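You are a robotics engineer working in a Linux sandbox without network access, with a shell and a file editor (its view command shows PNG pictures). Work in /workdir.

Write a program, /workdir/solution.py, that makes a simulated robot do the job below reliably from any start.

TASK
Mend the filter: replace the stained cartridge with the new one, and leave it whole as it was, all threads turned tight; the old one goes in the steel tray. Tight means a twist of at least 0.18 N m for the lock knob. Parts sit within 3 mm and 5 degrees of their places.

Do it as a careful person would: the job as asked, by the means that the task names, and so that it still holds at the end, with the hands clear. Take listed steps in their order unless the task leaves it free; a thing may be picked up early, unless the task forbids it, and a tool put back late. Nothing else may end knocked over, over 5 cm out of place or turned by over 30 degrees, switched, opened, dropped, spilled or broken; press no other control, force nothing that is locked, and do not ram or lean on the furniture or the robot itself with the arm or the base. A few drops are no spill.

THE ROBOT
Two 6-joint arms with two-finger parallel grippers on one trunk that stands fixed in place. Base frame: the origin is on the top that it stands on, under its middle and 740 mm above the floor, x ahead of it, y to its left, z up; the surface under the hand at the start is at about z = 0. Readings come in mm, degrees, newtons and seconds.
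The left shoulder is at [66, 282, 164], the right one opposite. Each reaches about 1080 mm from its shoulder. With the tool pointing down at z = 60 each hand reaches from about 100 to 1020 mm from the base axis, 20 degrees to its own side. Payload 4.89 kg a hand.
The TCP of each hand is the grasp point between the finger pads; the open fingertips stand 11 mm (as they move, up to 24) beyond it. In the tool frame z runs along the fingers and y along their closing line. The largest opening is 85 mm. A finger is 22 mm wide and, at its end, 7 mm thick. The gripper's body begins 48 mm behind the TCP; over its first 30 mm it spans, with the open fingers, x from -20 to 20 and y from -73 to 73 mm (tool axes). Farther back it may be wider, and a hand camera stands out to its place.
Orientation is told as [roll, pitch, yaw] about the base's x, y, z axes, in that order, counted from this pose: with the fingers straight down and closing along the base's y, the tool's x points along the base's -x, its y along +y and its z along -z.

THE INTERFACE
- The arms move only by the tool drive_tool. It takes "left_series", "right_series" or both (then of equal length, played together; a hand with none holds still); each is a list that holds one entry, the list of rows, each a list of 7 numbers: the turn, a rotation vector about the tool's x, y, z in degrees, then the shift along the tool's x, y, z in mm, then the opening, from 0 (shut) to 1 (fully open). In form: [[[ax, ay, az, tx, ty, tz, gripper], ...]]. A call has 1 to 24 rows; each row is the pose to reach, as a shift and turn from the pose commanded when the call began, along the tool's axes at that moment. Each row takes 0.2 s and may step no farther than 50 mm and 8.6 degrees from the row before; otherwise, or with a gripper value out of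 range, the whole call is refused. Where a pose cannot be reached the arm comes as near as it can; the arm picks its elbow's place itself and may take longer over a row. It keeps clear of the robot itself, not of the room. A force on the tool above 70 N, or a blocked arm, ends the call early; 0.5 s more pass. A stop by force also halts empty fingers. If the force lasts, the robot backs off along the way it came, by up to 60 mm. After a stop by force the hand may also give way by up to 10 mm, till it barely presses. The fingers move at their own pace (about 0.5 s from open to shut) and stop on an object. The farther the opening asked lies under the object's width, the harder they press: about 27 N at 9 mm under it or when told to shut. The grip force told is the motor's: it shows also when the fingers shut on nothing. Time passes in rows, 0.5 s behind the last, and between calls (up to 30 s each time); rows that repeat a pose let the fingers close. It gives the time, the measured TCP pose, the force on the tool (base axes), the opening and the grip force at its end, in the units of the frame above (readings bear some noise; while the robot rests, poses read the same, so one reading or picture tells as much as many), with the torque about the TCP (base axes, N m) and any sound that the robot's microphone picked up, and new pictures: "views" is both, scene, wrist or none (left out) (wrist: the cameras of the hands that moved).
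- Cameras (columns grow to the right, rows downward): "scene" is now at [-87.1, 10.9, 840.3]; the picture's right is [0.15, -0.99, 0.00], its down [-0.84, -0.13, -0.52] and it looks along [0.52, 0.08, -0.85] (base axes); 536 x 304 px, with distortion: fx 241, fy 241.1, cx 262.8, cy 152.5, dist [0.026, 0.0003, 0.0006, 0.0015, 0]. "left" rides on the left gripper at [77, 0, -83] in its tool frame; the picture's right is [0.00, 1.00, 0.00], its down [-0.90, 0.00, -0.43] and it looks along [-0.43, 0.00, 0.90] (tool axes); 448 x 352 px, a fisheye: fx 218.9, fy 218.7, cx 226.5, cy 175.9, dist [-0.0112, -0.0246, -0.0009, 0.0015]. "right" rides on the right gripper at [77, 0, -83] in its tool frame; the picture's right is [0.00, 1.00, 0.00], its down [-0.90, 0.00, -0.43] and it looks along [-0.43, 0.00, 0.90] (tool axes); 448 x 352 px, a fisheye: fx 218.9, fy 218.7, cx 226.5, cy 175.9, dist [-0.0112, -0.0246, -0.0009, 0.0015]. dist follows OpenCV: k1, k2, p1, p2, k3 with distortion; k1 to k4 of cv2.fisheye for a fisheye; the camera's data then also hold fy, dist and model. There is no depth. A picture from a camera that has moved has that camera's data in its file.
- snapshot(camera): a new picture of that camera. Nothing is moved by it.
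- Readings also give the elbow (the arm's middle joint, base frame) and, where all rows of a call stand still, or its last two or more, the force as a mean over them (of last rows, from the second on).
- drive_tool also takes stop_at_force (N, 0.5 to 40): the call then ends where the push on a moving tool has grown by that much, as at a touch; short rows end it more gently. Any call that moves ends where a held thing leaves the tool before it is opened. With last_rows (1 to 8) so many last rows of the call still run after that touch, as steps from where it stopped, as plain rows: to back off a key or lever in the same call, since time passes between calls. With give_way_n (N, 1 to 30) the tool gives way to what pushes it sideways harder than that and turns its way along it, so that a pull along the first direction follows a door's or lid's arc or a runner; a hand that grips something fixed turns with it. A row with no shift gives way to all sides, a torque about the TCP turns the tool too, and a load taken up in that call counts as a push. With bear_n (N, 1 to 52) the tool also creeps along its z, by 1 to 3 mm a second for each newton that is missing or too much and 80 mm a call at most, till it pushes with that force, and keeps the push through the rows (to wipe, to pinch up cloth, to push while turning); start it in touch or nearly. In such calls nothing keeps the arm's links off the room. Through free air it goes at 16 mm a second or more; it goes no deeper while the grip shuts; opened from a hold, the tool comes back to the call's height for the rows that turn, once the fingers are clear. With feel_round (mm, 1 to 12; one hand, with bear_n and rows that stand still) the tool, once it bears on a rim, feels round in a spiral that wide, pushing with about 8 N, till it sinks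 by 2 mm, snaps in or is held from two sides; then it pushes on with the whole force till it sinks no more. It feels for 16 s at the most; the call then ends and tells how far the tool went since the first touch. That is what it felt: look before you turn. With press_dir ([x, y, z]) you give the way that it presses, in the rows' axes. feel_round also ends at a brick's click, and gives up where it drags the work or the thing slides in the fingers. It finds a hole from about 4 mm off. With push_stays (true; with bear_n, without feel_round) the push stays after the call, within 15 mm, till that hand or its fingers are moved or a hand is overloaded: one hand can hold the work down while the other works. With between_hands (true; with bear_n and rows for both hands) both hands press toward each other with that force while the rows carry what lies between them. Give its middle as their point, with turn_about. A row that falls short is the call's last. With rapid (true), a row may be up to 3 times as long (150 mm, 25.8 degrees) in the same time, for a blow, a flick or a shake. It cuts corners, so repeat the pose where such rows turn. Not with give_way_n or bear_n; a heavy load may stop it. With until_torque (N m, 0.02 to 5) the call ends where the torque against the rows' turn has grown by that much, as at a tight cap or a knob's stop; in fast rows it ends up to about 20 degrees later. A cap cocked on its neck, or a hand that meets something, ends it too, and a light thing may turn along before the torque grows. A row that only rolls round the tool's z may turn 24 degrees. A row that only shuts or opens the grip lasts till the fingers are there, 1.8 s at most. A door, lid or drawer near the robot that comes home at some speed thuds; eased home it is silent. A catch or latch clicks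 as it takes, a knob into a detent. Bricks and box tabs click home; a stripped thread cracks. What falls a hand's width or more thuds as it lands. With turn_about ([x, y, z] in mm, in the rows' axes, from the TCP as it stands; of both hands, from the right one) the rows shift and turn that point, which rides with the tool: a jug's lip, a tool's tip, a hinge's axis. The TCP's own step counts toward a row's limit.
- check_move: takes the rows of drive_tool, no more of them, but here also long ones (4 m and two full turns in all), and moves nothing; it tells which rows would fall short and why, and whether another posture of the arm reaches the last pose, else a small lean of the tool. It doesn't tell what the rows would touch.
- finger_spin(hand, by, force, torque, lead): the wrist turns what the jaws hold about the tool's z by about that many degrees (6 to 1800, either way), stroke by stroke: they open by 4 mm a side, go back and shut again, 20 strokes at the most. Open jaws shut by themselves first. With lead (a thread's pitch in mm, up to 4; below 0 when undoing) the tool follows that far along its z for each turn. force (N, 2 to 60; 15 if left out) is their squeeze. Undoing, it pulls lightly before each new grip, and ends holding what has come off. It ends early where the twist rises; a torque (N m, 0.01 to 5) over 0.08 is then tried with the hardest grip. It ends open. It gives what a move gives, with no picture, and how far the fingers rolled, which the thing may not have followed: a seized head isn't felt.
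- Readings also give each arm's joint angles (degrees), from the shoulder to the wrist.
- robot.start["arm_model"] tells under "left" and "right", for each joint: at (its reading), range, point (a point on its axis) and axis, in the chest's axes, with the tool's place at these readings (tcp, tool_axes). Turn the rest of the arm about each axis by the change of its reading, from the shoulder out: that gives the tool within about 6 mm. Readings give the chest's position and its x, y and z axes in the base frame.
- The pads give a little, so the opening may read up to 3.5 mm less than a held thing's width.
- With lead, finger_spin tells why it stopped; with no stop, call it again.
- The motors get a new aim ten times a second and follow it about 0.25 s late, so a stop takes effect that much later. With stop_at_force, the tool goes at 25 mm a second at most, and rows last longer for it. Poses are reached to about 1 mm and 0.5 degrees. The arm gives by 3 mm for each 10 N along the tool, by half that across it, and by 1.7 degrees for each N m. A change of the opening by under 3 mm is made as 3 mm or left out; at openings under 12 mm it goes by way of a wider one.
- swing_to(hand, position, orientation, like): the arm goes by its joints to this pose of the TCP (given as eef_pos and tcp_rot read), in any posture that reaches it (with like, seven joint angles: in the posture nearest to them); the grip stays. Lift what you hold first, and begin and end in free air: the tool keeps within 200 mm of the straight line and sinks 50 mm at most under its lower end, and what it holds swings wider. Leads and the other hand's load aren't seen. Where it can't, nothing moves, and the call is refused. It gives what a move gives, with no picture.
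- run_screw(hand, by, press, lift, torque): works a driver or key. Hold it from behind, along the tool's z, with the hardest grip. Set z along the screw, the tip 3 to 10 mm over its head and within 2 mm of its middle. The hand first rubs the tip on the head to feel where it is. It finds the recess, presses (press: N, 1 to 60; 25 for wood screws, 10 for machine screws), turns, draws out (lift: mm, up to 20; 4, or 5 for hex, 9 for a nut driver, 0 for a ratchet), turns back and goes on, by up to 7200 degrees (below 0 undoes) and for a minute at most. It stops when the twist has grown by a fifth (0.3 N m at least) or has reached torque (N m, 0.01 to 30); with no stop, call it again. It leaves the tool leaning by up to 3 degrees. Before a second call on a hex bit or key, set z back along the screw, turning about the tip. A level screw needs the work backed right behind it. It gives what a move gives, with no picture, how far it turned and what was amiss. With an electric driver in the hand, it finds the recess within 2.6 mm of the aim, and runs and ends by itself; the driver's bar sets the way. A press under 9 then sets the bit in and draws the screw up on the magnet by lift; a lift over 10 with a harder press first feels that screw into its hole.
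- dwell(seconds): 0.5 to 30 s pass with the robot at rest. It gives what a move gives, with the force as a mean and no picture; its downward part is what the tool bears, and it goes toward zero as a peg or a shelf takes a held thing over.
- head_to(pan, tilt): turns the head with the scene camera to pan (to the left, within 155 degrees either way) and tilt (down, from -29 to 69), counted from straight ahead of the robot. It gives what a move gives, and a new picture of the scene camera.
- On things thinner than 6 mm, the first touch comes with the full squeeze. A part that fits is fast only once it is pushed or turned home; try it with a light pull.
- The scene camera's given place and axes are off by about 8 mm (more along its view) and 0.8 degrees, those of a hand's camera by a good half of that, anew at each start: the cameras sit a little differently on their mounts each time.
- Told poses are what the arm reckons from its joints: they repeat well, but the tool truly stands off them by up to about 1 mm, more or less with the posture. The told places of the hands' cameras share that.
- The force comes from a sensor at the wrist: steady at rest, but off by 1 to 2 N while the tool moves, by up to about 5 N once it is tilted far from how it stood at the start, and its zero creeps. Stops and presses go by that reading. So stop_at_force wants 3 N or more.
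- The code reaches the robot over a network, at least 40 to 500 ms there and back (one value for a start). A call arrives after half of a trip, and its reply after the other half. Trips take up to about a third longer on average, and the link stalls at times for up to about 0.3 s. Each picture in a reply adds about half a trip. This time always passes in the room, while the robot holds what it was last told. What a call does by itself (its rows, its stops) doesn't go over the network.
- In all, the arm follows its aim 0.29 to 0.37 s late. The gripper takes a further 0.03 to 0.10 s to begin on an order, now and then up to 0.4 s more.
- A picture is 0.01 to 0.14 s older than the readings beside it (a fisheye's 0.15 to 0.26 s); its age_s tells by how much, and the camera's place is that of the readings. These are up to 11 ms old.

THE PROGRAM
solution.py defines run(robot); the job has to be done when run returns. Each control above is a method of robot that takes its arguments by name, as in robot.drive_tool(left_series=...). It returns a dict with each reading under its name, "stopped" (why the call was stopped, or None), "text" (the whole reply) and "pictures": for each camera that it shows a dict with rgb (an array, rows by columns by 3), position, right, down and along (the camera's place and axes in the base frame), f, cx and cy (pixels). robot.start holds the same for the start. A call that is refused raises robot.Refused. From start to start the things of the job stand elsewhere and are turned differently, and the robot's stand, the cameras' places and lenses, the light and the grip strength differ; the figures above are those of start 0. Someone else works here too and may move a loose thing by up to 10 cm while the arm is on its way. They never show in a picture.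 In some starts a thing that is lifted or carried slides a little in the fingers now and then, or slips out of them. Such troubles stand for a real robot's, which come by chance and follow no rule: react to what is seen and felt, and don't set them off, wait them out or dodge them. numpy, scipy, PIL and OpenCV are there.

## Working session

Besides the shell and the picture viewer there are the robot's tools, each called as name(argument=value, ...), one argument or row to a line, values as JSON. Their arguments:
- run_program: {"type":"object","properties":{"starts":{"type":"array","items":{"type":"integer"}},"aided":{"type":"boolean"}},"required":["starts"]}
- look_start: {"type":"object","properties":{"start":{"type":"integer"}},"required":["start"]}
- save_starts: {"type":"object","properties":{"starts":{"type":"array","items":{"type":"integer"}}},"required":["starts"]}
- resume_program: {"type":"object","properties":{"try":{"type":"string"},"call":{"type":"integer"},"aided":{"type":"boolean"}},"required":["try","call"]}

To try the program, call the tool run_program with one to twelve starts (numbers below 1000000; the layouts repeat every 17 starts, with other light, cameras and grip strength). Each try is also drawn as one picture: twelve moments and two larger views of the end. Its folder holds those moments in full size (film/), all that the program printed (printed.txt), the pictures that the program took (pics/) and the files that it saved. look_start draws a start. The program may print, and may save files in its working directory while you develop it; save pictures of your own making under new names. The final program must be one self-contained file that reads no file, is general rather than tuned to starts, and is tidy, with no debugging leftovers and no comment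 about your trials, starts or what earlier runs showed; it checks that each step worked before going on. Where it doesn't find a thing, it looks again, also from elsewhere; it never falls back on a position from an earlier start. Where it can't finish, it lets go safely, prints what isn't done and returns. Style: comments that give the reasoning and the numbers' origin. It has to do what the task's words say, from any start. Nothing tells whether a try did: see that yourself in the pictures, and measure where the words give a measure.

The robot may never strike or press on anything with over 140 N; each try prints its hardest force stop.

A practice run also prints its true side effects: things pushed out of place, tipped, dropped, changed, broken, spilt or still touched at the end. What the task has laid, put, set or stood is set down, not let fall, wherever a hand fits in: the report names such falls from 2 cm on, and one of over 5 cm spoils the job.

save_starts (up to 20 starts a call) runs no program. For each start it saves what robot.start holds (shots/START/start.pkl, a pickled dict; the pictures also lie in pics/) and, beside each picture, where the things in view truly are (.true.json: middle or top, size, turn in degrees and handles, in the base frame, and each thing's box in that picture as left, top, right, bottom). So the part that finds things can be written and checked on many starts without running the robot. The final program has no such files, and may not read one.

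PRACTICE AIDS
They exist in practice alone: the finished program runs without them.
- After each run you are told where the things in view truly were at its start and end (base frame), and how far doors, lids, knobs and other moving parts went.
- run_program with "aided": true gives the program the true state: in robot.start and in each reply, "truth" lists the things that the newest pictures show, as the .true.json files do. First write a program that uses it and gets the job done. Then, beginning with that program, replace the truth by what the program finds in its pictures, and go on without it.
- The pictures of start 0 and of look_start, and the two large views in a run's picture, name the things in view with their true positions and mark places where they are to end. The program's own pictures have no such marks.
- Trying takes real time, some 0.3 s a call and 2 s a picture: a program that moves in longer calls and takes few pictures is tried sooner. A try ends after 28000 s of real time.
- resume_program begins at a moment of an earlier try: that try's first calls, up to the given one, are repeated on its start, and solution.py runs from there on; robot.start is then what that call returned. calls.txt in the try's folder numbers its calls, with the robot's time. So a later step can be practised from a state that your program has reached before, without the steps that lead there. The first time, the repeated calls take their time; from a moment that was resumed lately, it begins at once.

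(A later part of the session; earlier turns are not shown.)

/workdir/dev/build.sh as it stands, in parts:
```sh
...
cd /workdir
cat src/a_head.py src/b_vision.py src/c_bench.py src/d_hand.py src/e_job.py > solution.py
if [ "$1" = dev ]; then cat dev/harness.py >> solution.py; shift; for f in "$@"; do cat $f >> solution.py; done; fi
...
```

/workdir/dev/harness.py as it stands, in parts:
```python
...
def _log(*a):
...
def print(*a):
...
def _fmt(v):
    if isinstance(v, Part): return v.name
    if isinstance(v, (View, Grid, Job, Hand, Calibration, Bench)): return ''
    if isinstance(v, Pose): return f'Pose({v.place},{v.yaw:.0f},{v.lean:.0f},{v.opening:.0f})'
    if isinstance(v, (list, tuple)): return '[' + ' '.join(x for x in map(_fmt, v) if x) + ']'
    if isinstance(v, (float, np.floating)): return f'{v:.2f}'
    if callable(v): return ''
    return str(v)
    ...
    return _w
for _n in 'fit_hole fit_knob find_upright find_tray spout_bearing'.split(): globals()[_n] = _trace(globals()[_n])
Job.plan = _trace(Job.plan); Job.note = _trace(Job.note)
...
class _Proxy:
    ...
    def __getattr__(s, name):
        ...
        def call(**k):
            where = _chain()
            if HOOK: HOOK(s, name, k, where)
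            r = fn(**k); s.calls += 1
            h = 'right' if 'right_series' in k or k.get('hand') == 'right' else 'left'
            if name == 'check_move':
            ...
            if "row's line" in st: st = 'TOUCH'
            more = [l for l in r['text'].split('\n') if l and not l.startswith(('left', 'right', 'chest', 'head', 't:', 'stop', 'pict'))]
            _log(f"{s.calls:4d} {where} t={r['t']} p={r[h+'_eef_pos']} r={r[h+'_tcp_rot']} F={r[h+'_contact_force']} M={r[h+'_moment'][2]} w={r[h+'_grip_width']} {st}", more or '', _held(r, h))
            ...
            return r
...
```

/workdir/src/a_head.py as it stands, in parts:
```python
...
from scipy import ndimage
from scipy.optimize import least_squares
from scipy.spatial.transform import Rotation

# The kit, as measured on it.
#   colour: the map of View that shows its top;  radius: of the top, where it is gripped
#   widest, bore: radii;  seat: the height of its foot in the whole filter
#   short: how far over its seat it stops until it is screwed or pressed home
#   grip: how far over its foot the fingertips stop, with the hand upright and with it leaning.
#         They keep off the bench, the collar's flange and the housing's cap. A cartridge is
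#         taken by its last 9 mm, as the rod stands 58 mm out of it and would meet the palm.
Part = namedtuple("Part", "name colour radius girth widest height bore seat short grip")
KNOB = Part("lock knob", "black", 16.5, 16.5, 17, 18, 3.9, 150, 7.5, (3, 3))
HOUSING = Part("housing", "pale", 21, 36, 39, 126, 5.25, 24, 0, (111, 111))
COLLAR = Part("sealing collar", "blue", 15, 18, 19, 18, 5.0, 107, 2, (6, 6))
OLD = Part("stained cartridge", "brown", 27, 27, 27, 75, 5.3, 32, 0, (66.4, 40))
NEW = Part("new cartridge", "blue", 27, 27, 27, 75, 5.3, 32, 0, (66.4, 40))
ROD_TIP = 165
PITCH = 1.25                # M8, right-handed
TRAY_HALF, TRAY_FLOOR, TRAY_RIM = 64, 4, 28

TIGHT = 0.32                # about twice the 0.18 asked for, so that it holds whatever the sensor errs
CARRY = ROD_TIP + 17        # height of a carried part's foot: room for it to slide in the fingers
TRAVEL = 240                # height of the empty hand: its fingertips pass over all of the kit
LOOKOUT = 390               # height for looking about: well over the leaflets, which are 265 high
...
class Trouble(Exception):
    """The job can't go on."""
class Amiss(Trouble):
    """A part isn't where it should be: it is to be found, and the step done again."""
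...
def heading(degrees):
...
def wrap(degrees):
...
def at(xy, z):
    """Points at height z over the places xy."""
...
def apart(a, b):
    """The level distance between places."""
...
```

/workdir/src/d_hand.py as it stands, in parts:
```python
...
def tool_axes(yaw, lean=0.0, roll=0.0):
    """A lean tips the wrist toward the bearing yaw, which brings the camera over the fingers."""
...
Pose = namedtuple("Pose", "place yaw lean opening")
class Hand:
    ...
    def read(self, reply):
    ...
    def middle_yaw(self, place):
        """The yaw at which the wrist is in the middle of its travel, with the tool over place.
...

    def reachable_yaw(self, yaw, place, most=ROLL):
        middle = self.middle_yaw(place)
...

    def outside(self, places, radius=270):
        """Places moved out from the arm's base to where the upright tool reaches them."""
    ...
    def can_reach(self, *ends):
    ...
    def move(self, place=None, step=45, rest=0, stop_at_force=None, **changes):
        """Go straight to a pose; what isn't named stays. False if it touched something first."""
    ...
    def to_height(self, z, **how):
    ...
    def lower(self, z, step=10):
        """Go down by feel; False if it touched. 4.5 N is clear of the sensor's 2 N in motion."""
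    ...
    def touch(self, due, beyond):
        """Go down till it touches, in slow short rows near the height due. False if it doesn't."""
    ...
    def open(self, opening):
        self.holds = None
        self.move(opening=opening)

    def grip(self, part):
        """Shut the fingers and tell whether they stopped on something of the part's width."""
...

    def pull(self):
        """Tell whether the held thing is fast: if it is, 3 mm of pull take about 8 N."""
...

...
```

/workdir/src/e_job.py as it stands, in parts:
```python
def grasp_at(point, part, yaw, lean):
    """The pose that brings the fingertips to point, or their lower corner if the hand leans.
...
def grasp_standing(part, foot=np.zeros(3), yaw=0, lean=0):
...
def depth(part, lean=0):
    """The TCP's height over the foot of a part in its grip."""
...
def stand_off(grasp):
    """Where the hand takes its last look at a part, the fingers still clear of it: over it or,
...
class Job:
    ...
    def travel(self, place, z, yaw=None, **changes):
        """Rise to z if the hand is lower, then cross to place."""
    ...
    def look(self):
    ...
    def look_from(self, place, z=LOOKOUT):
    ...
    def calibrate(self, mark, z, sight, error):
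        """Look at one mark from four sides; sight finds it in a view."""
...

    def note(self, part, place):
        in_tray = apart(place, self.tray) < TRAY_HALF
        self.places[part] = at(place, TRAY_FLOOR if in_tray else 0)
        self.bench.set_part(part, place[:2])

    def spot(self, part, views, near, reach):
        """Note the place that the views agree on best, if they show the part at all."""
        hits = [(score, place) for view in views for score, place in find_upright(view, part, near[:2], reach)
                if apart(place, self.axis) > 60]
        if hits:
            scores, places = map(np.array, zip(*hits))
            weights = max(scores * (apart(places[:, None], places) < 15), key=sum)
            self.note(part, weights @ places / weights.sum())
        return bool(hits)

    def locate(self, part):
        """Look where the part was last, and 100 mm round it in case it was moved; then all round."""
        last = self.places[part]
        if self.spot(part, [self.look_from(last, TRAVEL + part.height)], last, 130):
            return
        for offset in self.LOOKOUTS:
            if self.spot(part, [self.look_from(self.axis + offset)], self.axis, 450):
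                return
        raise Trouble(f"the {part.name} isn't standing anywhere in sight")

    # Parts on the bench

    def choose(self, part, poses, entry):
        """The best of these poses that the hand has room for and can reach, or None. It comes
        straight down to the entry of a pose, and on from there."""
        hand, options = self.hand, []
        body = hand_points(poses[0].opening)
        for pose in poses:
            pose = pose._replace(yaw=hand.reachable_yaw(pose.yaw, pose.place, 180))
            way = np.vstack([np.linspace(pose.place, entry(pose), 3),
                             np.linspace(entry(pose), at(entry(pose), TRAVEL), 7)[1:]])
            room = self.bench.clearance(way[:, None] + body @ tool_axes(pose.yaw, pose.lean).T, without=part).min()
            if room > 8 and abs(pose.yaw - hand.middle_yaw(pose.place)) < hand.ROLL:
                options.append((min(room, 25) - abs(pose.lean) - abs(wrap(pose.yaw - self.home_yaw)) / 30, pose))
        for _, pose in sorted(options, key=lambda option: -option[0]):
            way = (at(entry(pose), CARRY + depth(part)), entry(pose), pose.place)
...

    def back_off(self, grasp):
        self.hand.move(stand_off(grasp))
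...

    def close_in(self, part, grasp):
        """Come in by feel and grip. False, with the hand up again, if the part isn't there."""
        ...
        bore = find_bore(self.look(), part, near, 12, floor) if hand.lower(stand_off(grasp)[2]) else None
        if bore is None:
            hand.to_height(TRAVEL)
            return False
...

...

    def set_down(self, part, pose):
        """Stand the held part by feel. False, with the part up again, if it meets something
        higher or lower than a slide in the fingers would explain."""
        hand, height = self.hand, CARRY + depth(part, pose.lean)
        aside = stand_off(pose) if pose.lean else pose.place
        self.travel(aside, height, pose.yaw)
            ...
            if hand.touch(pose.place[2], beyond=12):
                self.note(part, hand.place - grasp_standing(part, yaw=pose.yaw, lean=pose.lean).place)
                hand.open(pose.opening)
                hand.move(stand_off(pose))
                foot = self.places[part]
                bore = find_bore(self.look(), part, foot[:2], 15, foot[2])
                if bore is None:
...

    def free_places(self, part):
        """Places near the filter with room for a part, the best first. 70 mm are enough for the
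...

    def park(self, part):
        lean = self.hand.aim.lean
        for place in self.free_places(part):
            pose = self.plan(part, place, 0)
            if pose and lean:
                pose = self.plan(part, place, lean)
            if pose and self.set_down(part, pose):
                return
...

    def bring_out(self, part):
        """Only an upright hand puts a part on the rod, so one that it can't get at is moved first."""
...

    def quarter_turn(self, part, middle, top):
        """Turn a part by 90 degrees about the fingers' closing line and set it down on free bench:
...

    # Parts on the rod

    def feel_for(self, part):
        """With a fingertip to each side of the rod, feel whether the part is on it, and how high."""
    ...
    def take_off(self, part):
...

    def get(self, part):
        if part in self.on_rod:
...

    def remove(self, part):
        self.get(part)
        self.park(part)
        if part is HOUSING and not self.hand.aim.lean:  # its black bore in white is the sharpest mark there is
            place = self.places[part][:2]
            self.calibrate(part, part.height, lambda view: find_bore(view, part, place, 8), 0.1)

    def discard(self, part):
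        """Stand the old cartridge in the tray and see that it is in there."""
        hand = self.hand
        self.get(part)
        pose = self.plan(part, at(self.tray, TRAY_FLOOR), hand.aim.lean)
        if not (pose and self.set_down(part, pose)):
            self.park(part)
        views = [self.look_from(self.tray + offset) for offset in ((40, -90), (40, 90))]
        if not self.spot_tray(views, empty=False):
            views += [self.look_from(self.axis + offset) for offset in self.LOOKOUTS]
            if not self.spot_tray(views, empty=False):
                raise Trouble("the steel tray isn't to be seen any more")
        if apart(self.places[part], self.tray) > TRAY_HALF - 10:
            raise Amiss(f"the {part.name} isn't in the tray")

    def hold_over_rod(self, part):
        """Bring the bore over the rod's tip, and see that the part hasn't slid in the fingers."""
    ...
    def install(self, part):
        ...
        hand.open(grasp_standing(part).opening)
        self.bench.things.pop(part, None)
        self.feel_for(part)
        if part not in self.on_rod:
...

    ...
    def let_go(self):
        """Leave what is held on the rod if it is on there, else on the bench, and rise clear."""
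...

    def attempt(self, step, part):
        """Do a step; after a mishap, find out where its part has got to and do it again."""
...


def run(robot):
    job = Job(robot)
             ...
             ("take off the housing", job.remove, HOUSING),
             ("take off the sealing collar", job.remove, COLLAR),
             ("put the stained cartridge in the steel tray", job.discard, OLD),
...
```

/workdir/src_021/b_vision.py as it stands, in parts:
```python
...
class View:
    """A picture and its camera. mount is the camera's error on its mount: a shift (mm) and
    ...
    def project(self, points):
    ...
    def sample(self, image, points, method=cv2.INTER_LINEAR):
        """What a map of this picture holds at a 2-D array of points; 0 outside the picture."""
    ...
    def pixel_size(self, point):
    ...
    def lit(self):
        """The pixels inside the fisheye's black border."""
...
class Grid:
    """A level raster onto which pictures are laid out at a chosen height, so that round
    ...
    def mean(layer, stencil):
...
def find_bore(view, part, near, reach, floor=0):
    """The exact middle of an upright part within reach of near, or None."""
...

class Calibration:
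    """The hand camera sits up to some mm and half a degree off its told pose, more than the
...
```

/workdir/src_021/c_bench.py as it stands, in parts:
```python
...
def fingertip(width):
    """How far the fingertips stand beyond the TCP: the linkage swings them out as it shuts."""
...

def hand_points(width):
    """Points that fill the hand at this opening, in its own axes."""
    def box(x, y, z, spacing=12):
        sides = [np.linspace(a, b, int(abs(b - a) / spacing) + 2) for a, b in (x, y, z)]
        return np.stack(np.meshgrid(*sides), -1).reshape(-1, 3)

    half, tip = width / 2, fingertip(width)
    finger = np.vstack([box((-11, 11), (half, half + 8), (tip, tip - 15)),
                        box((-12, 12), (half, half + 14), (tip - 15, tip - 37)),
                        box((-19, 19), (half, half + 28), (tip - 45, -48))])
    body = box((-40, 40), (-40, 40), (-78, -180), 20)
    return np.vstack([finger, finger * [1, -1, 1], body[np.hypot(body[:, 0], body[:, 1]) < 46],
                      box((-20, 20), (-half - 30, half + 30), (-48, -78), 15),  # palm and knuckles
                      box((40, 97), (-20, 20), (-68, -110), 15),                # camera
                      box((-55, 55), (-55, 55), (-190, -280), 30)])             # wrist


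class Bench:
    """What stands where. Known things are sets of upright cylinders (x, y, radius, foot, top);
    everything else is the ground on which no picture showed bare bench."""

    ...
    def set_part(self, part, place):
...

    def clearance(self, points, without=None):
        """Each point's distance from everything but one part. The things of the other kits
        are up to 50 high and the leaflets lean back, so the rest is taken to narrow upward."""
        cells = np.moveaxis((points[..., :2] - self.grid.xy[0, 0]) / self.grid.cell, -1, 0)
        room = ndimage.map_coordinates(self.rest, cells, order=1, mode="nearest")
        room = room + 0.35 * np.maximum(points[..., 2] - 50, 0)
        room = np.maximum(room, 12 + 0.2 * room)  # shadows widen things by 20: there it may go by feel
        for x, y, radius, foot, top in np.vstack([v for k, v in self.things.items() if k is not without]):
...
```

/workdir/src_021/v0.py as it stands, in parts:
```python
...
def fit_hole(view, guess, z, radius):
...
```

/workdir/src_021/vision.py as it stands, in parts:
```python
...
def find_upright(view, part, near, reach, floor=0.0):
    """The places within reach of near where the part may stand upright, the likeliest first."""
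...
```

View /tmp/p.png

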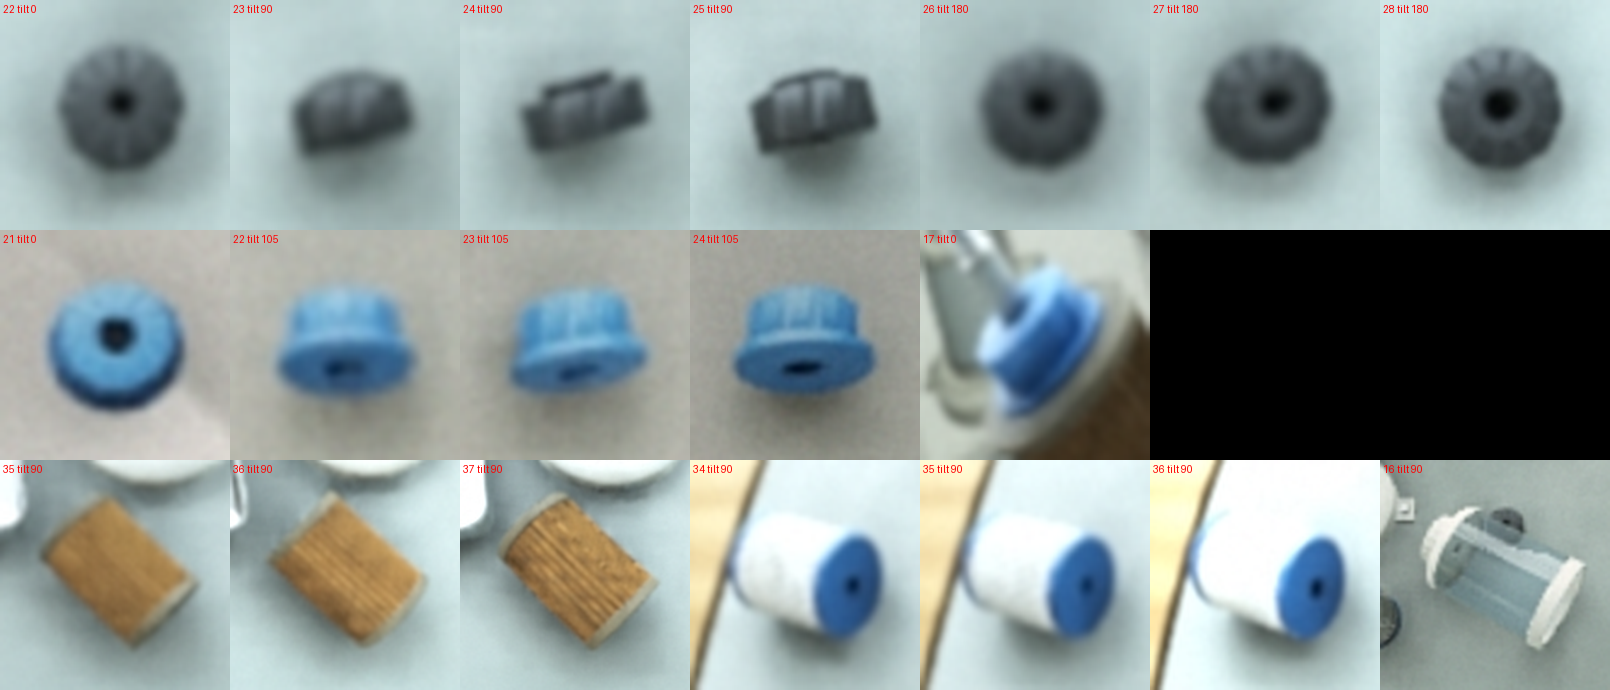

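```bash
cd /workdir; python - <<'E'
p='src/a_head.py'; s=open(p).read()
old=s[s.index("# The kit, as measured"):s.index("ROD_TIP = 165")]
new='''# The kit, as measured on it.
#   colour: the map of View that shows its top;  radius: of the top, where it is gripped
#   widest, bore: radii;  seat: the height of its foot in the whole filter
#   short: how far over its seat it stops until it is screwed or pressed home
#   grip: how far over its foot the fingertips stop, with the hand upright and with it leaning.
#         They keep off the bench, the collar's flange and the housing's cap. A cartridge is
#         taken by its last 9 mm, as the rod stands 58 mm out of it and would meet the palm.
#   shape: its stretches from the foot up, each as (from, to, radius, how much of its colour it has)
Part = namedtuple("Part", "name colour radius widest height bore seat short grip shape")
KNOB = Part("lock knob", "black", 16.5, 17, 18, 3.9, 150, 7.5, (3, 3), ((0, 4, 10, 1), (4, 18, 16.5, 1)))
COLLAR = Part("sealing collar", "blue", 15, 19, 18, 5.0, 107, 2, (6, 6), ((0, 4, 18.5, 1), (4, 18, 15, 1)))
HOUSING = Part("housing", "pale", 21, 39, 126, 5.25, 24, 0, (111, 111),
               ((0, 9, 39, 1), (9, 101, 36, -0.3), (101, 110, 39, 1), (110, 126, 21, 1)))
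OLD = Part("stained cartridge", "brown", 27, 27, 75, 5.3, 32, 0, (66.4, 40),
           ((0, 4, 27, 0.5), (4, 71, 26, 1), (71, 75, 27, 0.5)))
NEW = Part("new cartridge", "blue", 27, 27, 75, 5.3, 32, 0, (66.4, 40),
           ((0, 4, 27, 1), (4, 71, 26, 0), (71, 75, 27, 1)))
'''
s=s.replace(old,new)
s=s.replace("from scipy.optimize import least_squares","from scipy.optimize import least_squares, minimize")
open(p,'w').write(s)

p='src/b_vision.py'; s=open(p).read()
new='''def resting(part, place, tilt, bearing):
    """The middle of a part that rests on the bench, tilted toward bearing, and the direction of its top."""
    up, out = heading(tilt)
    lowest = min((z - part.height / 2) * up - radius * out for *ends, radius, _ in part.shape for z in ends)
    return at(place, -lowest), at(out * heading(bearing), up)


def likeness(view, part, middle, top):
    """How well the picture correlates with a drawing of the part in this pose."""
    image = view.light if part is HOUSING else getattr(view, part.colour)
    centre, half = view.project(middle), (np.hypot(part.height / 2, part.widest) + 12) / view.pixel_size(middle)
    low, high = np.maximum(centre - half, 0).astype(int), np.maximum(centre + half, 0).astype(int)
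    window = np.s_[low[1]:high[1], low[0]:high[0]]
    if view.lit[window].sum() < 3 * half ** 2:
        return 0.0
    across = np.linalg.svd(top[None])[2][1:]
    ring, drawing = heading(np.arange(0, 360, 22.5)) @ across, np.full(image[window].shape, 100, np.uint8)
    for *ends, radius, share in part.shape[::1 if (view.eye - middle) @ top > 0 else -1]:  # the farthest first
        rims = middle + (np.array(ends) - part.height / 2)[:, None, None] * top + radius * ring
        outline = cv2.convexHull((16 * (view.project(rims.reshape(-1, 3)) - low)).astype(np.int32))
        cv2.fillConvexPoly(drawing, outline, 100 + 100 * share, shift=4)
    drawn, seen = (layer[view.lit[window]] for layer in (cv2.blur(drawing, (3, 3)), image[window]))
    drawn, seen = drawn - drawn.mean(), seen - seen.mean()
    return drawn @ seen / np.sqrt((drawn @ drawn + 1) * (seen @ seen + 1e-3 * len(seen)))


def find_pose(views, part, places):
    """How the part rests at about one of these places: upright, on its side or on its head.
    Gives (likeness, middle, direction of its top). The collar's flange props it up by 15 degrees."""
    def misfit(state, tilt):
        return -np.mean([likeness(view, part, *resting(part, state[:2], tilt, state[2])) for view in views])

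    ways = [(105 if part is COLLAR else 90, bearing) for bearing in range(0, 360, 20)] + [(0, 0)]
    ways += [(180, 0)] if part in (KNOB, COLLAR) else []
    firsts = [min((misfit((*place, bearing), tilt), tilt, (*place, bearing)) for place in places) for tilt, bearing in ways]
    fits = []
    for _, tilt, state in sorted(firsts)[:6] + firsts[18:]:
        simplex = np.vstack([state, state + np.diag([5, 5, 10])])
        fit = minimize(misfit, state, (tilt,), "Nelder-Mead", options={"initial_simplex": simplex, "maxfev": 70})
        fits.append((-fit.fun, *resting(part, fit.x[:2], tilt, fit.x[2])))
    return max(fits, key=lambda fit: fit[0])


class Calibration:'''
s=s.replace("class Calibration:",new)
open(p,'w').write(s)
E
cat > dev/posetest.py <<'E'
import pickle,glob,numpy as np,re,sys,os,time
exec(''.join(open(f'/workdir/src/{n}.py').read() for n in ['a_head','b_vision','c_bench','d_hand','e_job']))
np.set_printoptions(precision=2,suppress=True)
def load(d,nums):
    L=open(d+'/log.txt').read(); mount=np.array(re.findall(r'## solve \[\] \[(.*?)\]',L)[-1].split(),float)
    D=[pickle.load(open(glob.glob(f'{d}/{n:02d}_*.pkl')[0],'rb')) for n in nums]
    return [View(x['pic'],mount) for x in D],D
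A,B='runs/022_start15','runs/022_start7'
for d,nums,part,top in [(A,[22],KNOB,'up'),(A,[23,24,25],KNOB,(-.97,-.26)),(A,[26,27,28],KNOB,'inv'),(A,[29,30,31],KNOB,'inv'),(B,[22,23,24],COLLAR,(1,0)),(B,[21],COLLAR,'up'),(A,[35,36,37],OLD,(-.7,-.7)),(A,[38,39,40],OLD,'up'),(A,[34,35],NEW,'?'),(A,[33],NEW,'up'),('runs/021_start10',[16],HOUSING,(.5,.87)),(A,[41],HOUSING,'up')]:
    V,D=load(d,nums); T=[t for t in D[0]['truth'] if t['name'].endswith(part.name)][0]; c=np.array(T['centre'])
    t=time.time(); g=Grid(c[:2]-123,c[:2]+130,10).xy; g=g[V[0].sample(V[0].bare,at(g,part.widest))<.5]
    s,m,u=find_pose(V[:1],part,g); t1=time.time()-t
    s2,m2,u2=find_pose(V,part,Grid(m[:2]-8,m[:2]+9,4).xy.reshape(-1,2))
    print(part.name[:7],top,len(g),f'{t1:.1f}s {s:.2f}',m-c,u,f'| {s2:.2f}',m2-c,u2)
E
python dev/posetest.py
```

```text
lock kn up 308 5.1s 0.96 [-4.39  0.35  0.  ] [0. 0. 1.] | 0.96 [-4.39  0.35  0.  ] [0. 0. 1.]
lock kn (-0.97, -0.26) 288 4.4s 0.97 [-8.73 -0.65 -7.  ] [ 0. -0.  1.] | 0.95 [-7.93 -1.01 -7.  ] [0. 0. 1.]
lock kn inv 294 4.8s 0.99 [-4.38  0.87  0.  ] [ 0. -0.  1.] | 0.97 [-3.64  1.26  0.  ] [0. 0. 1.]
lock kn inv 380 5.7s 0.87 [-4.07  0.58  0.  ] [0. 0. 1.] | 0.82 [-3.83  0.58  0.  ] [ 0. -0.  1.]
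sealing (1, 0) 249 4.2s 0.93 [-1.54 -0.66  0.82] [ 0.97 -0.01 -0.26] | 0.93 [-0.28 -0.56  0.82] [ 0.97  0.03 -0.26]
sealing up 245 4.0s 0.93 [ 0.76 -0.39 -4.  ] [ 0. -0.  1.] | 0.93 [-2.73  0.2   3.82] [ 0.71  0.66 -0.26]
stained (-0.7, -0.7) 374 6.7s 0.97 [-2.54 -0.6   1.  ] [0.71 0.7  0.  ] | 0.97 [-1.85  0.21  1.  ] [0.72 0.69 0.  ]
stained up 338 5.9s 0.91 [-1.5   1.13 -0.5 ] [ 0. -0.  1.] | 0.92 [-1.09  0.48 -0.5 ] [0. 0. 1.]
new car ? 388 7.3s 0.91 [-8.44  3.08  0.  ] [0.08 1.   0.  ] | 0.91 [-6.92  2.03  0.  ] [0.11 0.99 0.  ]
new car up 409 8.1s 0.95 [-2.84  1.07 -0.5 ] [ 0. -0.  1.] | 0.95 [-2.84  1.07 -0.5 ] [0. 0. 1.]
housing (0.5, 0.87) 302 7.2s 0.51 [ 7.82 -2.88  0.  ] [0.52 0.85 0.  ] | 0.51 [ 7.18 -2.68  0.  ] [0.5  0.87 0.  ]
housing up 232 5.9s 0.55 [1.22 1.15 0.  ] [ 0. -0.  1.] | 0.55 [1.33 1.14 0.  ] [0. 0. 1.]
```

```bash
cd /workdir; python - <<'E'
p='src/a_head.py'; s=open(p).read()
open(p,'w').write(s)

p='src/c_bench.py'; s=open(p).read()
old=s[s.index("def hand_points"):s.index("class Bench")]
new='''def box(x, y, z, spacing=12):
    sides = [np.linspace(a, b, int(abs(b - a) / spacing) + 2) for a, b in (x, y, z)]
    return np.stack(np.meshgrid(*sides), -1).reshape(-1, 3)


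def hand_points(width):
    """Points that fill the hand at this opening, in its own axes."""
    half, tip = width / 2, fingertip(width)
    finger = np.vstack([box((-11, 11), (half, half + 8), (tip, tip - 15)),
                        box((-12, 12), (half, half + 14), (tip - 15, tip - 37)),
                        box((-19, 19), (half, half + 28), (tip - 45, -48))])
    body = box((-40, 40), (-40, 40), (-78, -280), 20)
    return np.vstack([finger, finger * [1, -1, 1], body[np.hypot(body[:, 0], body[:, 1]) < 46],
                      box((-20, 20), (-half - 30, half + 30), (-48, -78), 15),  # palm and knuckles
                      box((40, 97), (-20, 20), (-68, -110), 15)])               # camera


'''
s=s.replace(old,new)
open(p,'w').write(s)

p='src/d_hand.py'; s=open(p).read()
s=s.replace('''    def reachable_yaw''','''    def wrist_points(self, pose):
        """Points under the wrist's links, which come low when the hand leans. By the arm's model
        they run from 242 behind the TCP for 100 mm in the arm's plane, then 127 square to that."""
        along = tool_axes(pose.yaw, pose.lean)[:, 2]
        last = pose.place - 242 * along
        square = at(heading(self.middle_yaw(last) + 90), 0)
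        link = np.cross(square, along)
        middle = last + 100 * link / np.linalg.norm(link)
        line = np.vstack([np.linspace(last, middle, 3), np.linspace(middle, middle + 127 * self.sign * square, 4)])
        return (line[:, None] + box((-50, 50), (-50, 50), (-65, 0), 50)).reshape(-1, 3)

    def reachable_yaw''')
open(p,'w').write(s)

p='src/e_job.py'; s=open(p).read()
old=s[s.index("    def note(self"):s.index("    def back_off")]
new='''    def note(self, part, place):
        in_tray = apart(place, self.tray) < TRAY_HALF
        self.places[part] = at(place, TRAY_FLOOR if in_tray else 0)
        self.bench.set_part(part, place[:2])

    def forget(self, part):
        self.places.pop(part, None)
        self.bench.things.pop(part, None)

    def spot(self, part, views, near, reach):
        """Note the place that the views agree on best, if they show the part at all. The
        leaflets show pictures of the parts, so only places on the bench count."""
        hits = [(score, place) for view in views for score, place in find_upright(view, part, near[:2], reach)
                if apart(place, self.axis) > 60 and self.bench.is_ground(place)]
        if hits:
            scores, places = map(np.array, zip(*hits))
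            weights = max(scores * (apart(places[:, None], places) < 15), key=sum)
            self.note(part, weights @ places / weights.sum())
        return bool(hits)

    def locate(self, part):
        """Look where the part was last, and 100 mm round it in case it was moved."""
        last = self.places[part]
        if not self.spot(part, [self.look_from(last, TRAVEL + part.height)], last, 130):
            self.forget(part)
            raise Amiss(f"the {part.name} isn't standing where it was")

    def search(self, part, near):
        """Find a part however it rests: look near a place, then all round, and make sure from
        three sides close by. Gives its middle and the direction of its top."""
        cells = self.bench.grid.xy[::2, ::2]
        for station in [near] + [self.axis + offset for offset in self.LOOKOUTS]:
            view = self.look_from(station, TRAVEL + part.height if station is near else LOOKOUT)
            likely = ((view.sample(view.lit & ~view.bare, at(cells, part.widest)) > 0.5) & (apart(cells, view.eye) < 260)
                      & (self.bench.clearance(at(cells, 0)) > 5))
            score, middle, top = find_pose([view], part, cells[likely]) if likely.any() else (0, None, None)
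            if score > 0.4:
                views = list(self.close_views(part, middle)) or [view]
                score, middle, top = find_pose(views, part, Grid(middle - 10, middle + 11, 5).xy.reshape(-1, 2))
                if score > 0.4:
                    return middle, top
        raise Trouble(f"the {part.name} is nowhere in sight")

    def close_views(self, part, middle):
        place = at(self.hand.outside(middle), max(part.height, 2 * part.widest) + 45)
        for first in (0, 120, 240):
            pose = self.choose([Pose(place, self.home_yaw + first + turn, 0, 85) for turn in (-30, 0, 30)])
            if pose:
                self.travel(place, TRAVEL, pose.yaw)
                self.hand.lower(place[2])
                yield self.look()

    # Parts on the bench

    def choose(self, poses, entry=lambda pose: pose.place, part=None):
        """The best of these poses that the hand has room for and can reach, or None. It comes
        straight down to the entry of a pose, and on from there to the part."""
        hand, options = self.hand, []
        for pose in poses:
            pose = pose._replace(yaw=hand.reachable_yaw(pose.yaw, pose.place, 180))
            body = hand_points(pose.opening) @ tool_axes(pose.yaw, pose.lean).T
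            if pose.lean:
                body = np.vstack([body, hand.wrist_points(pose) - pose.place])
            way = np.vstack([np.linspace(pose.place, entry(pose), 3),
                             np.linspace(entry(pose), at(entry(pose), TRAVEL), 7)[1:]])
            room = self.bench.clearance(way[:, None] + body, without=part).min()
            if room > 8 and abs(pose.yaw - hand.middle_yaw(pose.place)) < hand.ROLL:
                options.append((min(room, 25) - abs(pose.lean) - abs(wrap(pose.yaw - self.home_yaw)) / 30, pose))
        for _, pose in sorted(options, key=lambda option: -option[0]):
            way = (at(entry(pose), TRAVEL), entry(pose), pose.place)
            if hand.can_reach(*[pose._replace(place=place, opening=0) for place in way]):
                return pose
        return None

    def plan(self, part, foot, *leans):
        """The pose for gripping a part that stands with its foot at this place, or None."""
        yaws = self.home_yaw + np.arange(0, 360, 15)
        return self.choose([grasp_standing(part, foot, yaw, lean) for lean in leans for yaw in yaws], stand_off, part)

'''
s=s.replace(old,new)

old=s[s.index("    def close_in"):s.index("    def set_down")]
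new='''    def approach(self, part, grasp):
        """Come to the stand-off by feel. Gives the part's bore as seen from there, or None."""
        foot = self.places[part]
        self.travel(stand_off(grasp), TRAVEL, grasp.yaw, lean=grasp.lean, opening=grasp.opening)
        return find_bore(self.look(), part, foot[:2], 12, foot[2]) if self.hand.lower(stand_off(grasp)[2]) else None

    def close_in(self, part, grasp):
        """Come in by feel and grip. False, with the hand up again, if the part isn't there."""
        hand, floor, bore = self.hand, self.places[part][2], self.approach(part, grasp)
        if bore is None:
            hand.to_height(TRAVEL)
            return False
        grasp = grasp_standing(part, at(bore, floor), grasp.yaw, grasp.lean)
        hand.move(stand_off(grasp))
        if hand.move(grasp.place, step=10, stop_at_force=4.5):
            if hand.grip(part):
                if grasp.lean:
                    return True
                view = self.look()
                gripped = fit_hole(view, part, hand.place, floor + part.height)
                if gripped is not None and apart(gripped, hand.place) < 4:
                    self.off_centre = (bore - hand.place[:2]) @ hand.axes[:2, 0]
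                    self.as_gripped = view.picture, gripped, floor + part.height
                    return True
            hand.open(grasp.opening)
        self.back_off(grasp)
        return False

    def pick(self, part):
        """Take a part from the bench and lift it to the carrying height. The hand leans only
        where it can't come from above: under the spout, or close to the arm's own base."""
        hand = self.hand
        for _ in range(3):
            self.locate(part)
            grasp = self.plan(part, self.places[part], 0) or self.plan(part, self.places[part], 30, 42, 55)
            if grasp is None:
                raise Trouble(f"no way to grip the {part.name} is clear")
            if self.close_in(part, grasp):
                self.forget(part)
                if grasp.lean:  # out sideways, just off the bench
                    hand.to_height(grasp.place[2] + 8)
                    hand.move(stand_off(grasp) + [0, 0, 8], step=15)
                hand.to_height(CARRY + depth(part, grasp.lean), step=20)
                return
        self.forget(part)
        raise Amiss(f"the {part.name} can't be gripped as it stands")

'''
s=s.replace(old,new)
old=s[s.index("                self.note(part, hand.place - grasp"):s.index("                if bore is None:\n                    raise Amiss(f\"the {part.name} doesn't stand")]
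new='''                hand.open(pose.opening)
                hand.move(stand_off(pose))
                bore = find_bore(self.look(), part, foot[:2], 15, foot[2])
'''
s=s.replace(old,new)
s=s.replace('''    def set_down(self, part, pose):
        """Stand the held part by feel. False, with the part up again, if it meets something
        higher or lower than a slide in the fingers would explain."""
        hand, height = self.hand, CARRY + depth(part, pose.lean)
''','''    def set_down(self, part, foot):
        """Stand the held part at this place by feel. False if the hand has no room there, or
        if it meets something higher or lower than a slide in the fingers would explain."""
        hand, pose = self.hand, self.plan(part, foot, self.hand.aim.lean)
        if pose is None:
            return False
        height = CARRY + depth(part, pose.lean)
''')
old=s[s.index("    def park(self"):s.index("    def bring_out")]
new='''    def park(self, part):
        for place in self.free_places(part):
            if (not self.hand.aim.lean or self.plan(part, place, 0)) and self.set_down(part, place):
                return
        raise Trouble(f"there is no room to put the {part.name} down")

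'''
s=s.replace(old,new)
old=s[s.index("    def quarter_turn"):s.index("    # Parts on the rod")]
new='''    # Parts that have fallen over

    def grip_fallen(self, part, grasp, entry):
        """Its width depends on how it rests, so anything between its least and its most will do."""
        hand = self.hand
        self.travel(entry, TRAVEL, grasp.yaw, lean=grasp.lean, opening=grasp.opening)
        if hand.lower(entry[2] + 5):
            hand.lower(entry[2], step=2)
            hand.move(at(grasp.place, hand.aim.place[2]), step=5, stop_at_force=4.5)
            if hand.grip(part, part.widest):
                return hand.to_height(CARRY + depth(part), step=20)
        raise Amiss(f"the fallen {part.name} isn't between the fingers")

    def lay_down(self, part, height, lean, room_to_lean=None):
        """Put the held part on free bench by feel, with the fingertips about this high."""
        hand = self.hand
        for place in self.free_places(part._replace(widest=max(part.widest, part.height / 2))):
            pose = self.choose([grasp_at(at(place, height), part, yaw, room_to_lean or lean) for yaw in range(0, 360, 15)])
            if pose:
                pose = grasp_at(at(place, height), part, pose.yaw, lean)
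                self.travel(pose.place, hand.aim.place[2], pose.yaw, lean=lean)
                hand.touch(pose.place[2] + 6, beyond=20)
                hand.open(2 * part.widest + 16)
                return hand.to_height(TRAVEL, step=20)
        raise Trouble(f"there is no room to put the {part.name} down")

    def quarter_turn(self, part, middle, top):
        """Turn a part about the fingers' closing line: one that lies comes to stand, one on its
        head comes to lie. The hand leans by 50 one way to grip and by 40 the other way to let go,
        the camera on the low side for the lesser lean. Where it has no room to lean toward a
        lying part's top, it only moves that part from above."""
        lies = abs(top[2]) < 0.7
        along = part.grip[1] + 10  # the fingers' upper corner then comes to where it grips a standing part
        hold = middle + (along - part.height / 2) * top if lies else middle
        hold = at(hold, max(hold[2] - 14, 3))
        bearing = np.degrees(np.arctan2(top[1], top[0]))

        def entry(pose):
            return pose.place + 15 * at(top, 0)

        grasp = self.choose([grasp_at(hold, part, bearing + turn + flip, lean)
                             for turn in ([0] if lies else range(0, 360, 15))
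                             for flip, lean in ((0, 50), (180, -40))], entry)
        if grasp:
            self.grip_fallen(part, grasp, entry(grasp))
            return self.lay_down(part, max((along if lies else part.widest) - 14, 3), -40 if grasp.lean > 0 else 50)
        grasp = self.choose([grasp_at(hold, part, bearing + turn, 0) for turn in range(0, 360, 180 if lies else 15)], entry)
        if grasp is None:
            raise Trouble(f"no way to grip the fallen {part.name} is clear")
        self.grip_fallen(part, grasp, entry(grasp))
        self.lay_down(part, hold[2], 0, 50 if abs(wrap(grasp.yaw - bearing)) < 90 else -40)

    def stand_up(self, part, near):
        for _ in range(6):
            middle, top = self.search(part, near)
            if top[2] > 0.7:
                return self.note(part, middle)
            self.quarter_turn(part, middle, top)
            near = self.hand.place
        raise Trouble(f"the {part.name} can't be stood up")

'''
s=s.replace(old,new)

old=s[s.index("    def remove(self"):s.index("        views = [self.look_from(self.tray + offset)")]
new='''    def remove(self, part):
        if part in self.on_rod:
            self.take_off(part)
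            self.park(part)

    def calibrate_on(self, part):
        """The housing's black bore in white is the sharpest mark there is."""
        self.bring_out(part)
        bore = self.approach(part, self.plan(part, self.places[part], 0))
        if bore is None:
            self.forget(part)
            raise Amiss(f"the {part.name} isn't standing where it was")
        self.calibrate(part, part.height, lambda view: find_bore(view, part, bore, 8), 0.1)

    def discard(self, part):
        """Stand the old cartridge in the tray and see that it is in there."""
        if part in self.on_rod:
            self.take_off(part)
        else:
            self.pick(part)
        if not self.set_down(part, at(self.tray, TRAY_FLOOR)):
            self.park(part)
'''
s=s.replace(old,new)
old=s[s.index("    def get(self"):s.index("    def remove(self")]
s=s.replace(old,'')
s=s.replace("        self.bench.things.pop(part, None)\n        self.feel_for(part)","        self.feel_for(part)")
old=s[s.index("    def attempt(self"):s.index("def run(robot)")]
new='''    def recover(self, part):
        """Find out where a part has got to, and stand it up if it fell over."""
        near = self.hand.place
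        self.let_go()
        if part not in self.places:
            if all(below in self.on_rod for below in (OLD, COLLAR, HOUSING, KNOB)) and part is NEW:
                pass
            else:
                self.feel_for(part)
            if part not in self.on_rod:
                self.stand_up(part, near)

    def attempt(self, step, part):
        for tries in range(8):
            try:
                if tries:
                    self.recover(part)
                return step(part) if part else step()
            except Amiss as mishap:
                print(f"Trying again: {mishap}.")
        raise Trouble("it keeps going amiss")


'''
new=new.replace('''            if all(below in self.on_rod for below in (OLD, COLLAR, HOUSING, KNOB)) and part is NEW:
                pass
            else:
                self.feel_for(part)
''','''            if part is not NEW or OLD not in self.on_rod:
                self.feel_for(part)
''')
s=s.replace(old,new)
s=s.replace('''             ("take off the sealing collar"''','''             ("check the camera on the housing", job.calibrate_on, HOUSING),
             ("take off the sealing collar"''')
open(p,'w').write(s)

p='src/c_bench.py'; s=open(p).read()
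s=s.replace('''    def clearance(self''','''    def is_ground(self, place):
        return self.rest is None or self.from_rest(place) > -30

    def from_rest(self, points):
        cells = np.moveaxis((points[..., None, :2] - self.grid.xy[0, 0]) / self.grid.cell, -1, 0)
        return ndimage.map_coordinates(self.rest, cells, order=1, mode="nearest")[..., 0]

    def clearance(self''')
old=s[s.index("        cells = np.moveaxis((points[..., :2]"):s.index("        room = np.maximum(room, 12")]
s=s.replace(old,"        room = self.from_rest(points) + 0.35 * np.maximum(points[..., 2] - 50, 0)\n")
open(p,'w').write(s)
p='src/d_hand.py'; s=open(p).read()
old=s[s.index("    def grip(self"):s.index("    def pull")]
s=s.replace(old,'''    def grip(self, part, widest=None):
        """Shut the fingers and tell whether they stopped on something of the part's width."""
        self.move(opening=0, rest=1)
        self.holds = part if 2 * part.radius - 4 < self.width < 2 * (widest or part.radius) + 4 else None
        return self.holds is part

''')
s=s.replace("self.move(opening=opening)","self.move(opening=min(opening, 85))")
open(p,'w').write(s)
E
cat > dev/x_fell.py <<'E'

_TRUTH = {}
_old_getattr = _Proxy.__getattr__
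def _ga(s, name):
    fn = _old_getattr(s, name)
    def call(**k):
        r = fn(**k)
        for t in r.get('truth') or []:
            if t['name'] in _NAMES: _TRUTH[t['name']] = t
        return r
    return call
_Proxy.__getattr__ = _ga
def _true(part): return next(t for n, t in _TRUTH.items() if n.endswith(part.name))
def _fell(job, part):
    """lays a standing part down; gives its true top direction"""
    job.locate(part); foot = job.places[part]
    g = job.plan(part, foot, -40) if 0 else job.plan(part, foot, 50)
    if not g: print('cannot fell', part.name); return None
    job.close_in(part, g); a = job.hand.axes; job.forget(part)
    job.hand.to_height(CARRY + depth(part), step=20)
    keep = {}; o0 = job.hand.open
    job.hand.open = lambda w: (keep.update(b=job.hand.axes), o0(w))[1]
    try: job.lay_down(part, max(part.widest - 14, 3), -40)
    finally: del job.hand.open
    return keep['b'] @ a.T @ [0, 0, 1.]
def run(robot):
    robot = _Proxy(robot); job = Job(robot)
    job.attempt(job.survey, None); job.attempt(job.bring_out, NEW)
    for part in (KNOB, HOUSING, COLLAR, OLD): job.attempt(job.remove, part)
    for part in (KNOB, COLLAR, NEW, OLD, HOUSING):
        try:
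            top = _fell(job, part)
            if top is None: continue
            for k in range(5 if part.height < 20 else 2):
                m, u = job.search(part, job.hand.place)
                t = _true(part); _log('   FALLEN', part.name, t['centre'], t['tilt'], 'top', top)
                print(part.name[:9], k, 'true', t['tilt'], np.round(top, 1), 'seen', np.round(u, 1), np.round(m - t['centre'], 1))
                if t['tilt'] < 20: job.note(part, m); break
                told = np.array([0, 0, -1.]) if t['tilt'] > 160 else (-top if k == 0 and part.height < 20 else top)
                if t['tilt'] < 160 and part is COLLAR: told = u * np.sign(u[:2] @ told[:2])
                keep = {}
                g0, o0 = job.hand.grip, job.hand.open
                job.hand.grip = lambda *p: (keep.update(a=job.hand.axes), g0(*p))[1]
                job.hand.open = lambda w: (keep.update(b=job.hand.axes), o0(w))[1]
                try: job.quarter_turn(part, np.array(t['centre'], float), told)
                finally: del job.hand.grip, job.hand.open
                top = keep['b'] @ keep['a'].T @ top
        except Trouble as e:
            print(part.name, 'TROUBLE', e); job.hand.open(85); job.hand.to_height(TRAVEL)
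E
sed -i "s/'fit_hole fit_knob find_upright find_tray spout_bearing'/'fit_hole fit_knob find_upright find_tray spout_bearing find_pose'/; s/    if isinstance(v, (list, tuple)): return/    if isinstance(v, np.ndarray) and v.size > 12: return f'<{len(v)}>'\n&/; s/'stop', 'pict'))/'stop', 'pict', 'hardest'))/" dev/harness.py
dev/build.sh dev dev/x_fell.py
```

```text
1392 solution.py
```

run_program(
  starts=[16,3],
  aided=true,
)

```text
start 16: the program ran to its end; ended at 904 s after 381 calls; force stops 0; side effects: none; picture: runs/023_start16/film.png
truly, at the start (base frame, mm): new cartridge middle [363.0, -61.0, 38.0], turned -48.0 degrees; filter housing middle [355.0, 70.0, 87.0], turned -90.0 degrees; lock knob middle [355.0, 70.0, 159.0], turned -90.0 degrees; stained cartridge middle [355.0, 70.0, 70.0], turned -90.0 degrees; filter scrap top [223.0, 186.0, 4.0], turned -87.0 degrees; leaflet middle [598.0, 94.0, 133.0], turned -87.0 degrees; enamel dish middle [415.0, -305.0, 25.0], turned -90.0 degrees
truly, at the end (base frame, mm): new cartridge middle [414.0, -69.0, 38.0], turned 1.0 degrees; filter housing middle [428.0, 197.0, 63.0], turned -90.0 degrees; sealing collar middle [261.0, -135.0, 9.0], turned -81.0 degrees; lock knob middle [249.0, -40.0, 9.0], turned -106.0 degrees; stained cartridge middle [357.0, -203.0, 26.0], turned 156.0 degrees; filter scrap top [223.0, 186.0, 4.0], turned -87.0 degrees; leaflet middle [598.0, 94.0, 133.0], turned -87.0 degrees; steel tray middle [223.0, 186.0, 14.0], turned -87.0 degrees; enamel dish middle [415.0, -305.0, 25.0], turned -90.0 degrees; cucumber piece middle [306.0, -305.0, 21.0], turned -90.0 degrees; leaflet middle [614.0, -520.0, 133.0], turned -90.0 degrees; bamboo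 board middle [275.0, -305.0, 5.0], turned -90.0 degrees; cucumber piece middle [244.0, -305.0, 21.0], turned -90.0 degrees; press frame middle [395.0, -520.0, 62.0], turned -90.0 degrees
cannot fell lock knob
cannot fell sealing collar
new cartr 0 true 90 [-0.7  0.7 -0. ] seen [-0.7  0.7  0. ] [0.8 1.  1. ]
new cartr 1 true 90 [-0.7 -0.7 -0. ] seen [0.7 0.7 0. ] [ 1.9 -1.1  1. ]
stained c 0 true 180 [-0.7 -0.7  0. ] seen [0. 0. 1.] [-0.2 -0.5 -0.5]
stained c 1 true 90 [-0. -0. -1.] seen [0.5 0.9 0. ] [0.6 0.9 0. ]
stained cartridge TROUBLE the fallen stained cartridge isn't between the fingers
housing 0 true 0 [ 0.5  0.9 -0. ] seen [0. 0. 1.] [ -45.9 -167.6    0. ]

start 3: the program ran to its end; ended at 614 s after 267 calls; force stops 0; side effects: none; picture: runs/023_start3/film.png
truly, at the start (base frame, mm): new cartridge middle [309.0, 360.0, 38.0], turned 13.0 degrees; filter housing middle [355.0, 570.0, 87.0], turned -90.0 degrees; lock knob middle [355.0, 570.0, 159.0], turned -90.0 degrees; stained cartridge middle [355.0, 570.0, 70.0], turned -90.0 degrees; filter scrap top [227.0, 651.0, 4.0], turned -94.0 degrees; press frame middle [395.0, -20.0, 62.0], turned -90.0 degrees; leaflet middle [614.0, -20.0, 133.0], turned -90.0 degrees; leaflet middle [606.0, 493.0, 133.0], turned -91.0 degrees; enamel dish middle [415.0, 195.0, 25.0], turned -90.0 degrees; yoke bar middle [260.0, -20.0, 8.0], turned -90.0 degrees; cucumber piece middle [306.0, 195.0, 21.0], turned -90.0 degrees; cucumber piece middle [244.0, 195.0, 21.0], turned -90.0 degrees; bamboo board middle [275.0, 195.0, 5.0], turned -90.0 degrees; steel tray middle [227.0, 651.0, 14.0], turned -94.0 degrees
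truly, at the end (base frame, mm): new cartridge middle [309.0, 360.0, 38.0], turned 13.0 degrees; filter housing middle [244.0, 761.0, 63.0], turned -84.0 degrees; sealing collar middle [404.0, 414.0, 9.0], turned -30.0 degrees; lock knob middle [415.0, 719.0, 9.0], turned -161.0 degrees; stained cartridge middle [486.0, 822.0, 38.0], turned 45.0 degrees; filter scrap top [227.0, 651.0, 4.0], turned -94.0 degrees; press frame middle [395.0, -20.0, 62.0], turned -90.0 degrees; leaflet middle [614.0, -20.0, 133.0], turned -90.0 degrees; enamel dish middle [415.0, 195.0, 25.0], turned -90.0 degrees; yoke bar middle [260.0, -20.0, 8.0], turned -90.0 degrees; cucumber piece middle [306.0, 195.0, 21.0], turned -90.0 degrees; cucumber piece middle [244.0, 195.0, 21.0], turned -90.0 degrees; bamboo board middle [275.0, 195.0, 5.0], turned -90.0 degrees; leaflet middle [606.0, 493.0, 133.0], turned -91.0 degrees
cannot fell lock knob
cannot fell sealing collar
cannot fell new cartridge
stained c 0 true 90 [-0.5  0.9 -0. ] seen [-0.5  0.9  0. ] [-0.  -0.1  1. ]
stained c 1 true 90 [ 0.7  0.7 -0. ] seen [0.7 0.7 0. ] [-0.4 -0.8  1. ]
housing 0 true 0 [-0.9  0.5 -0. ] seen [0. 0. 1.] [ 128.7 -141.6    0. ]
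```

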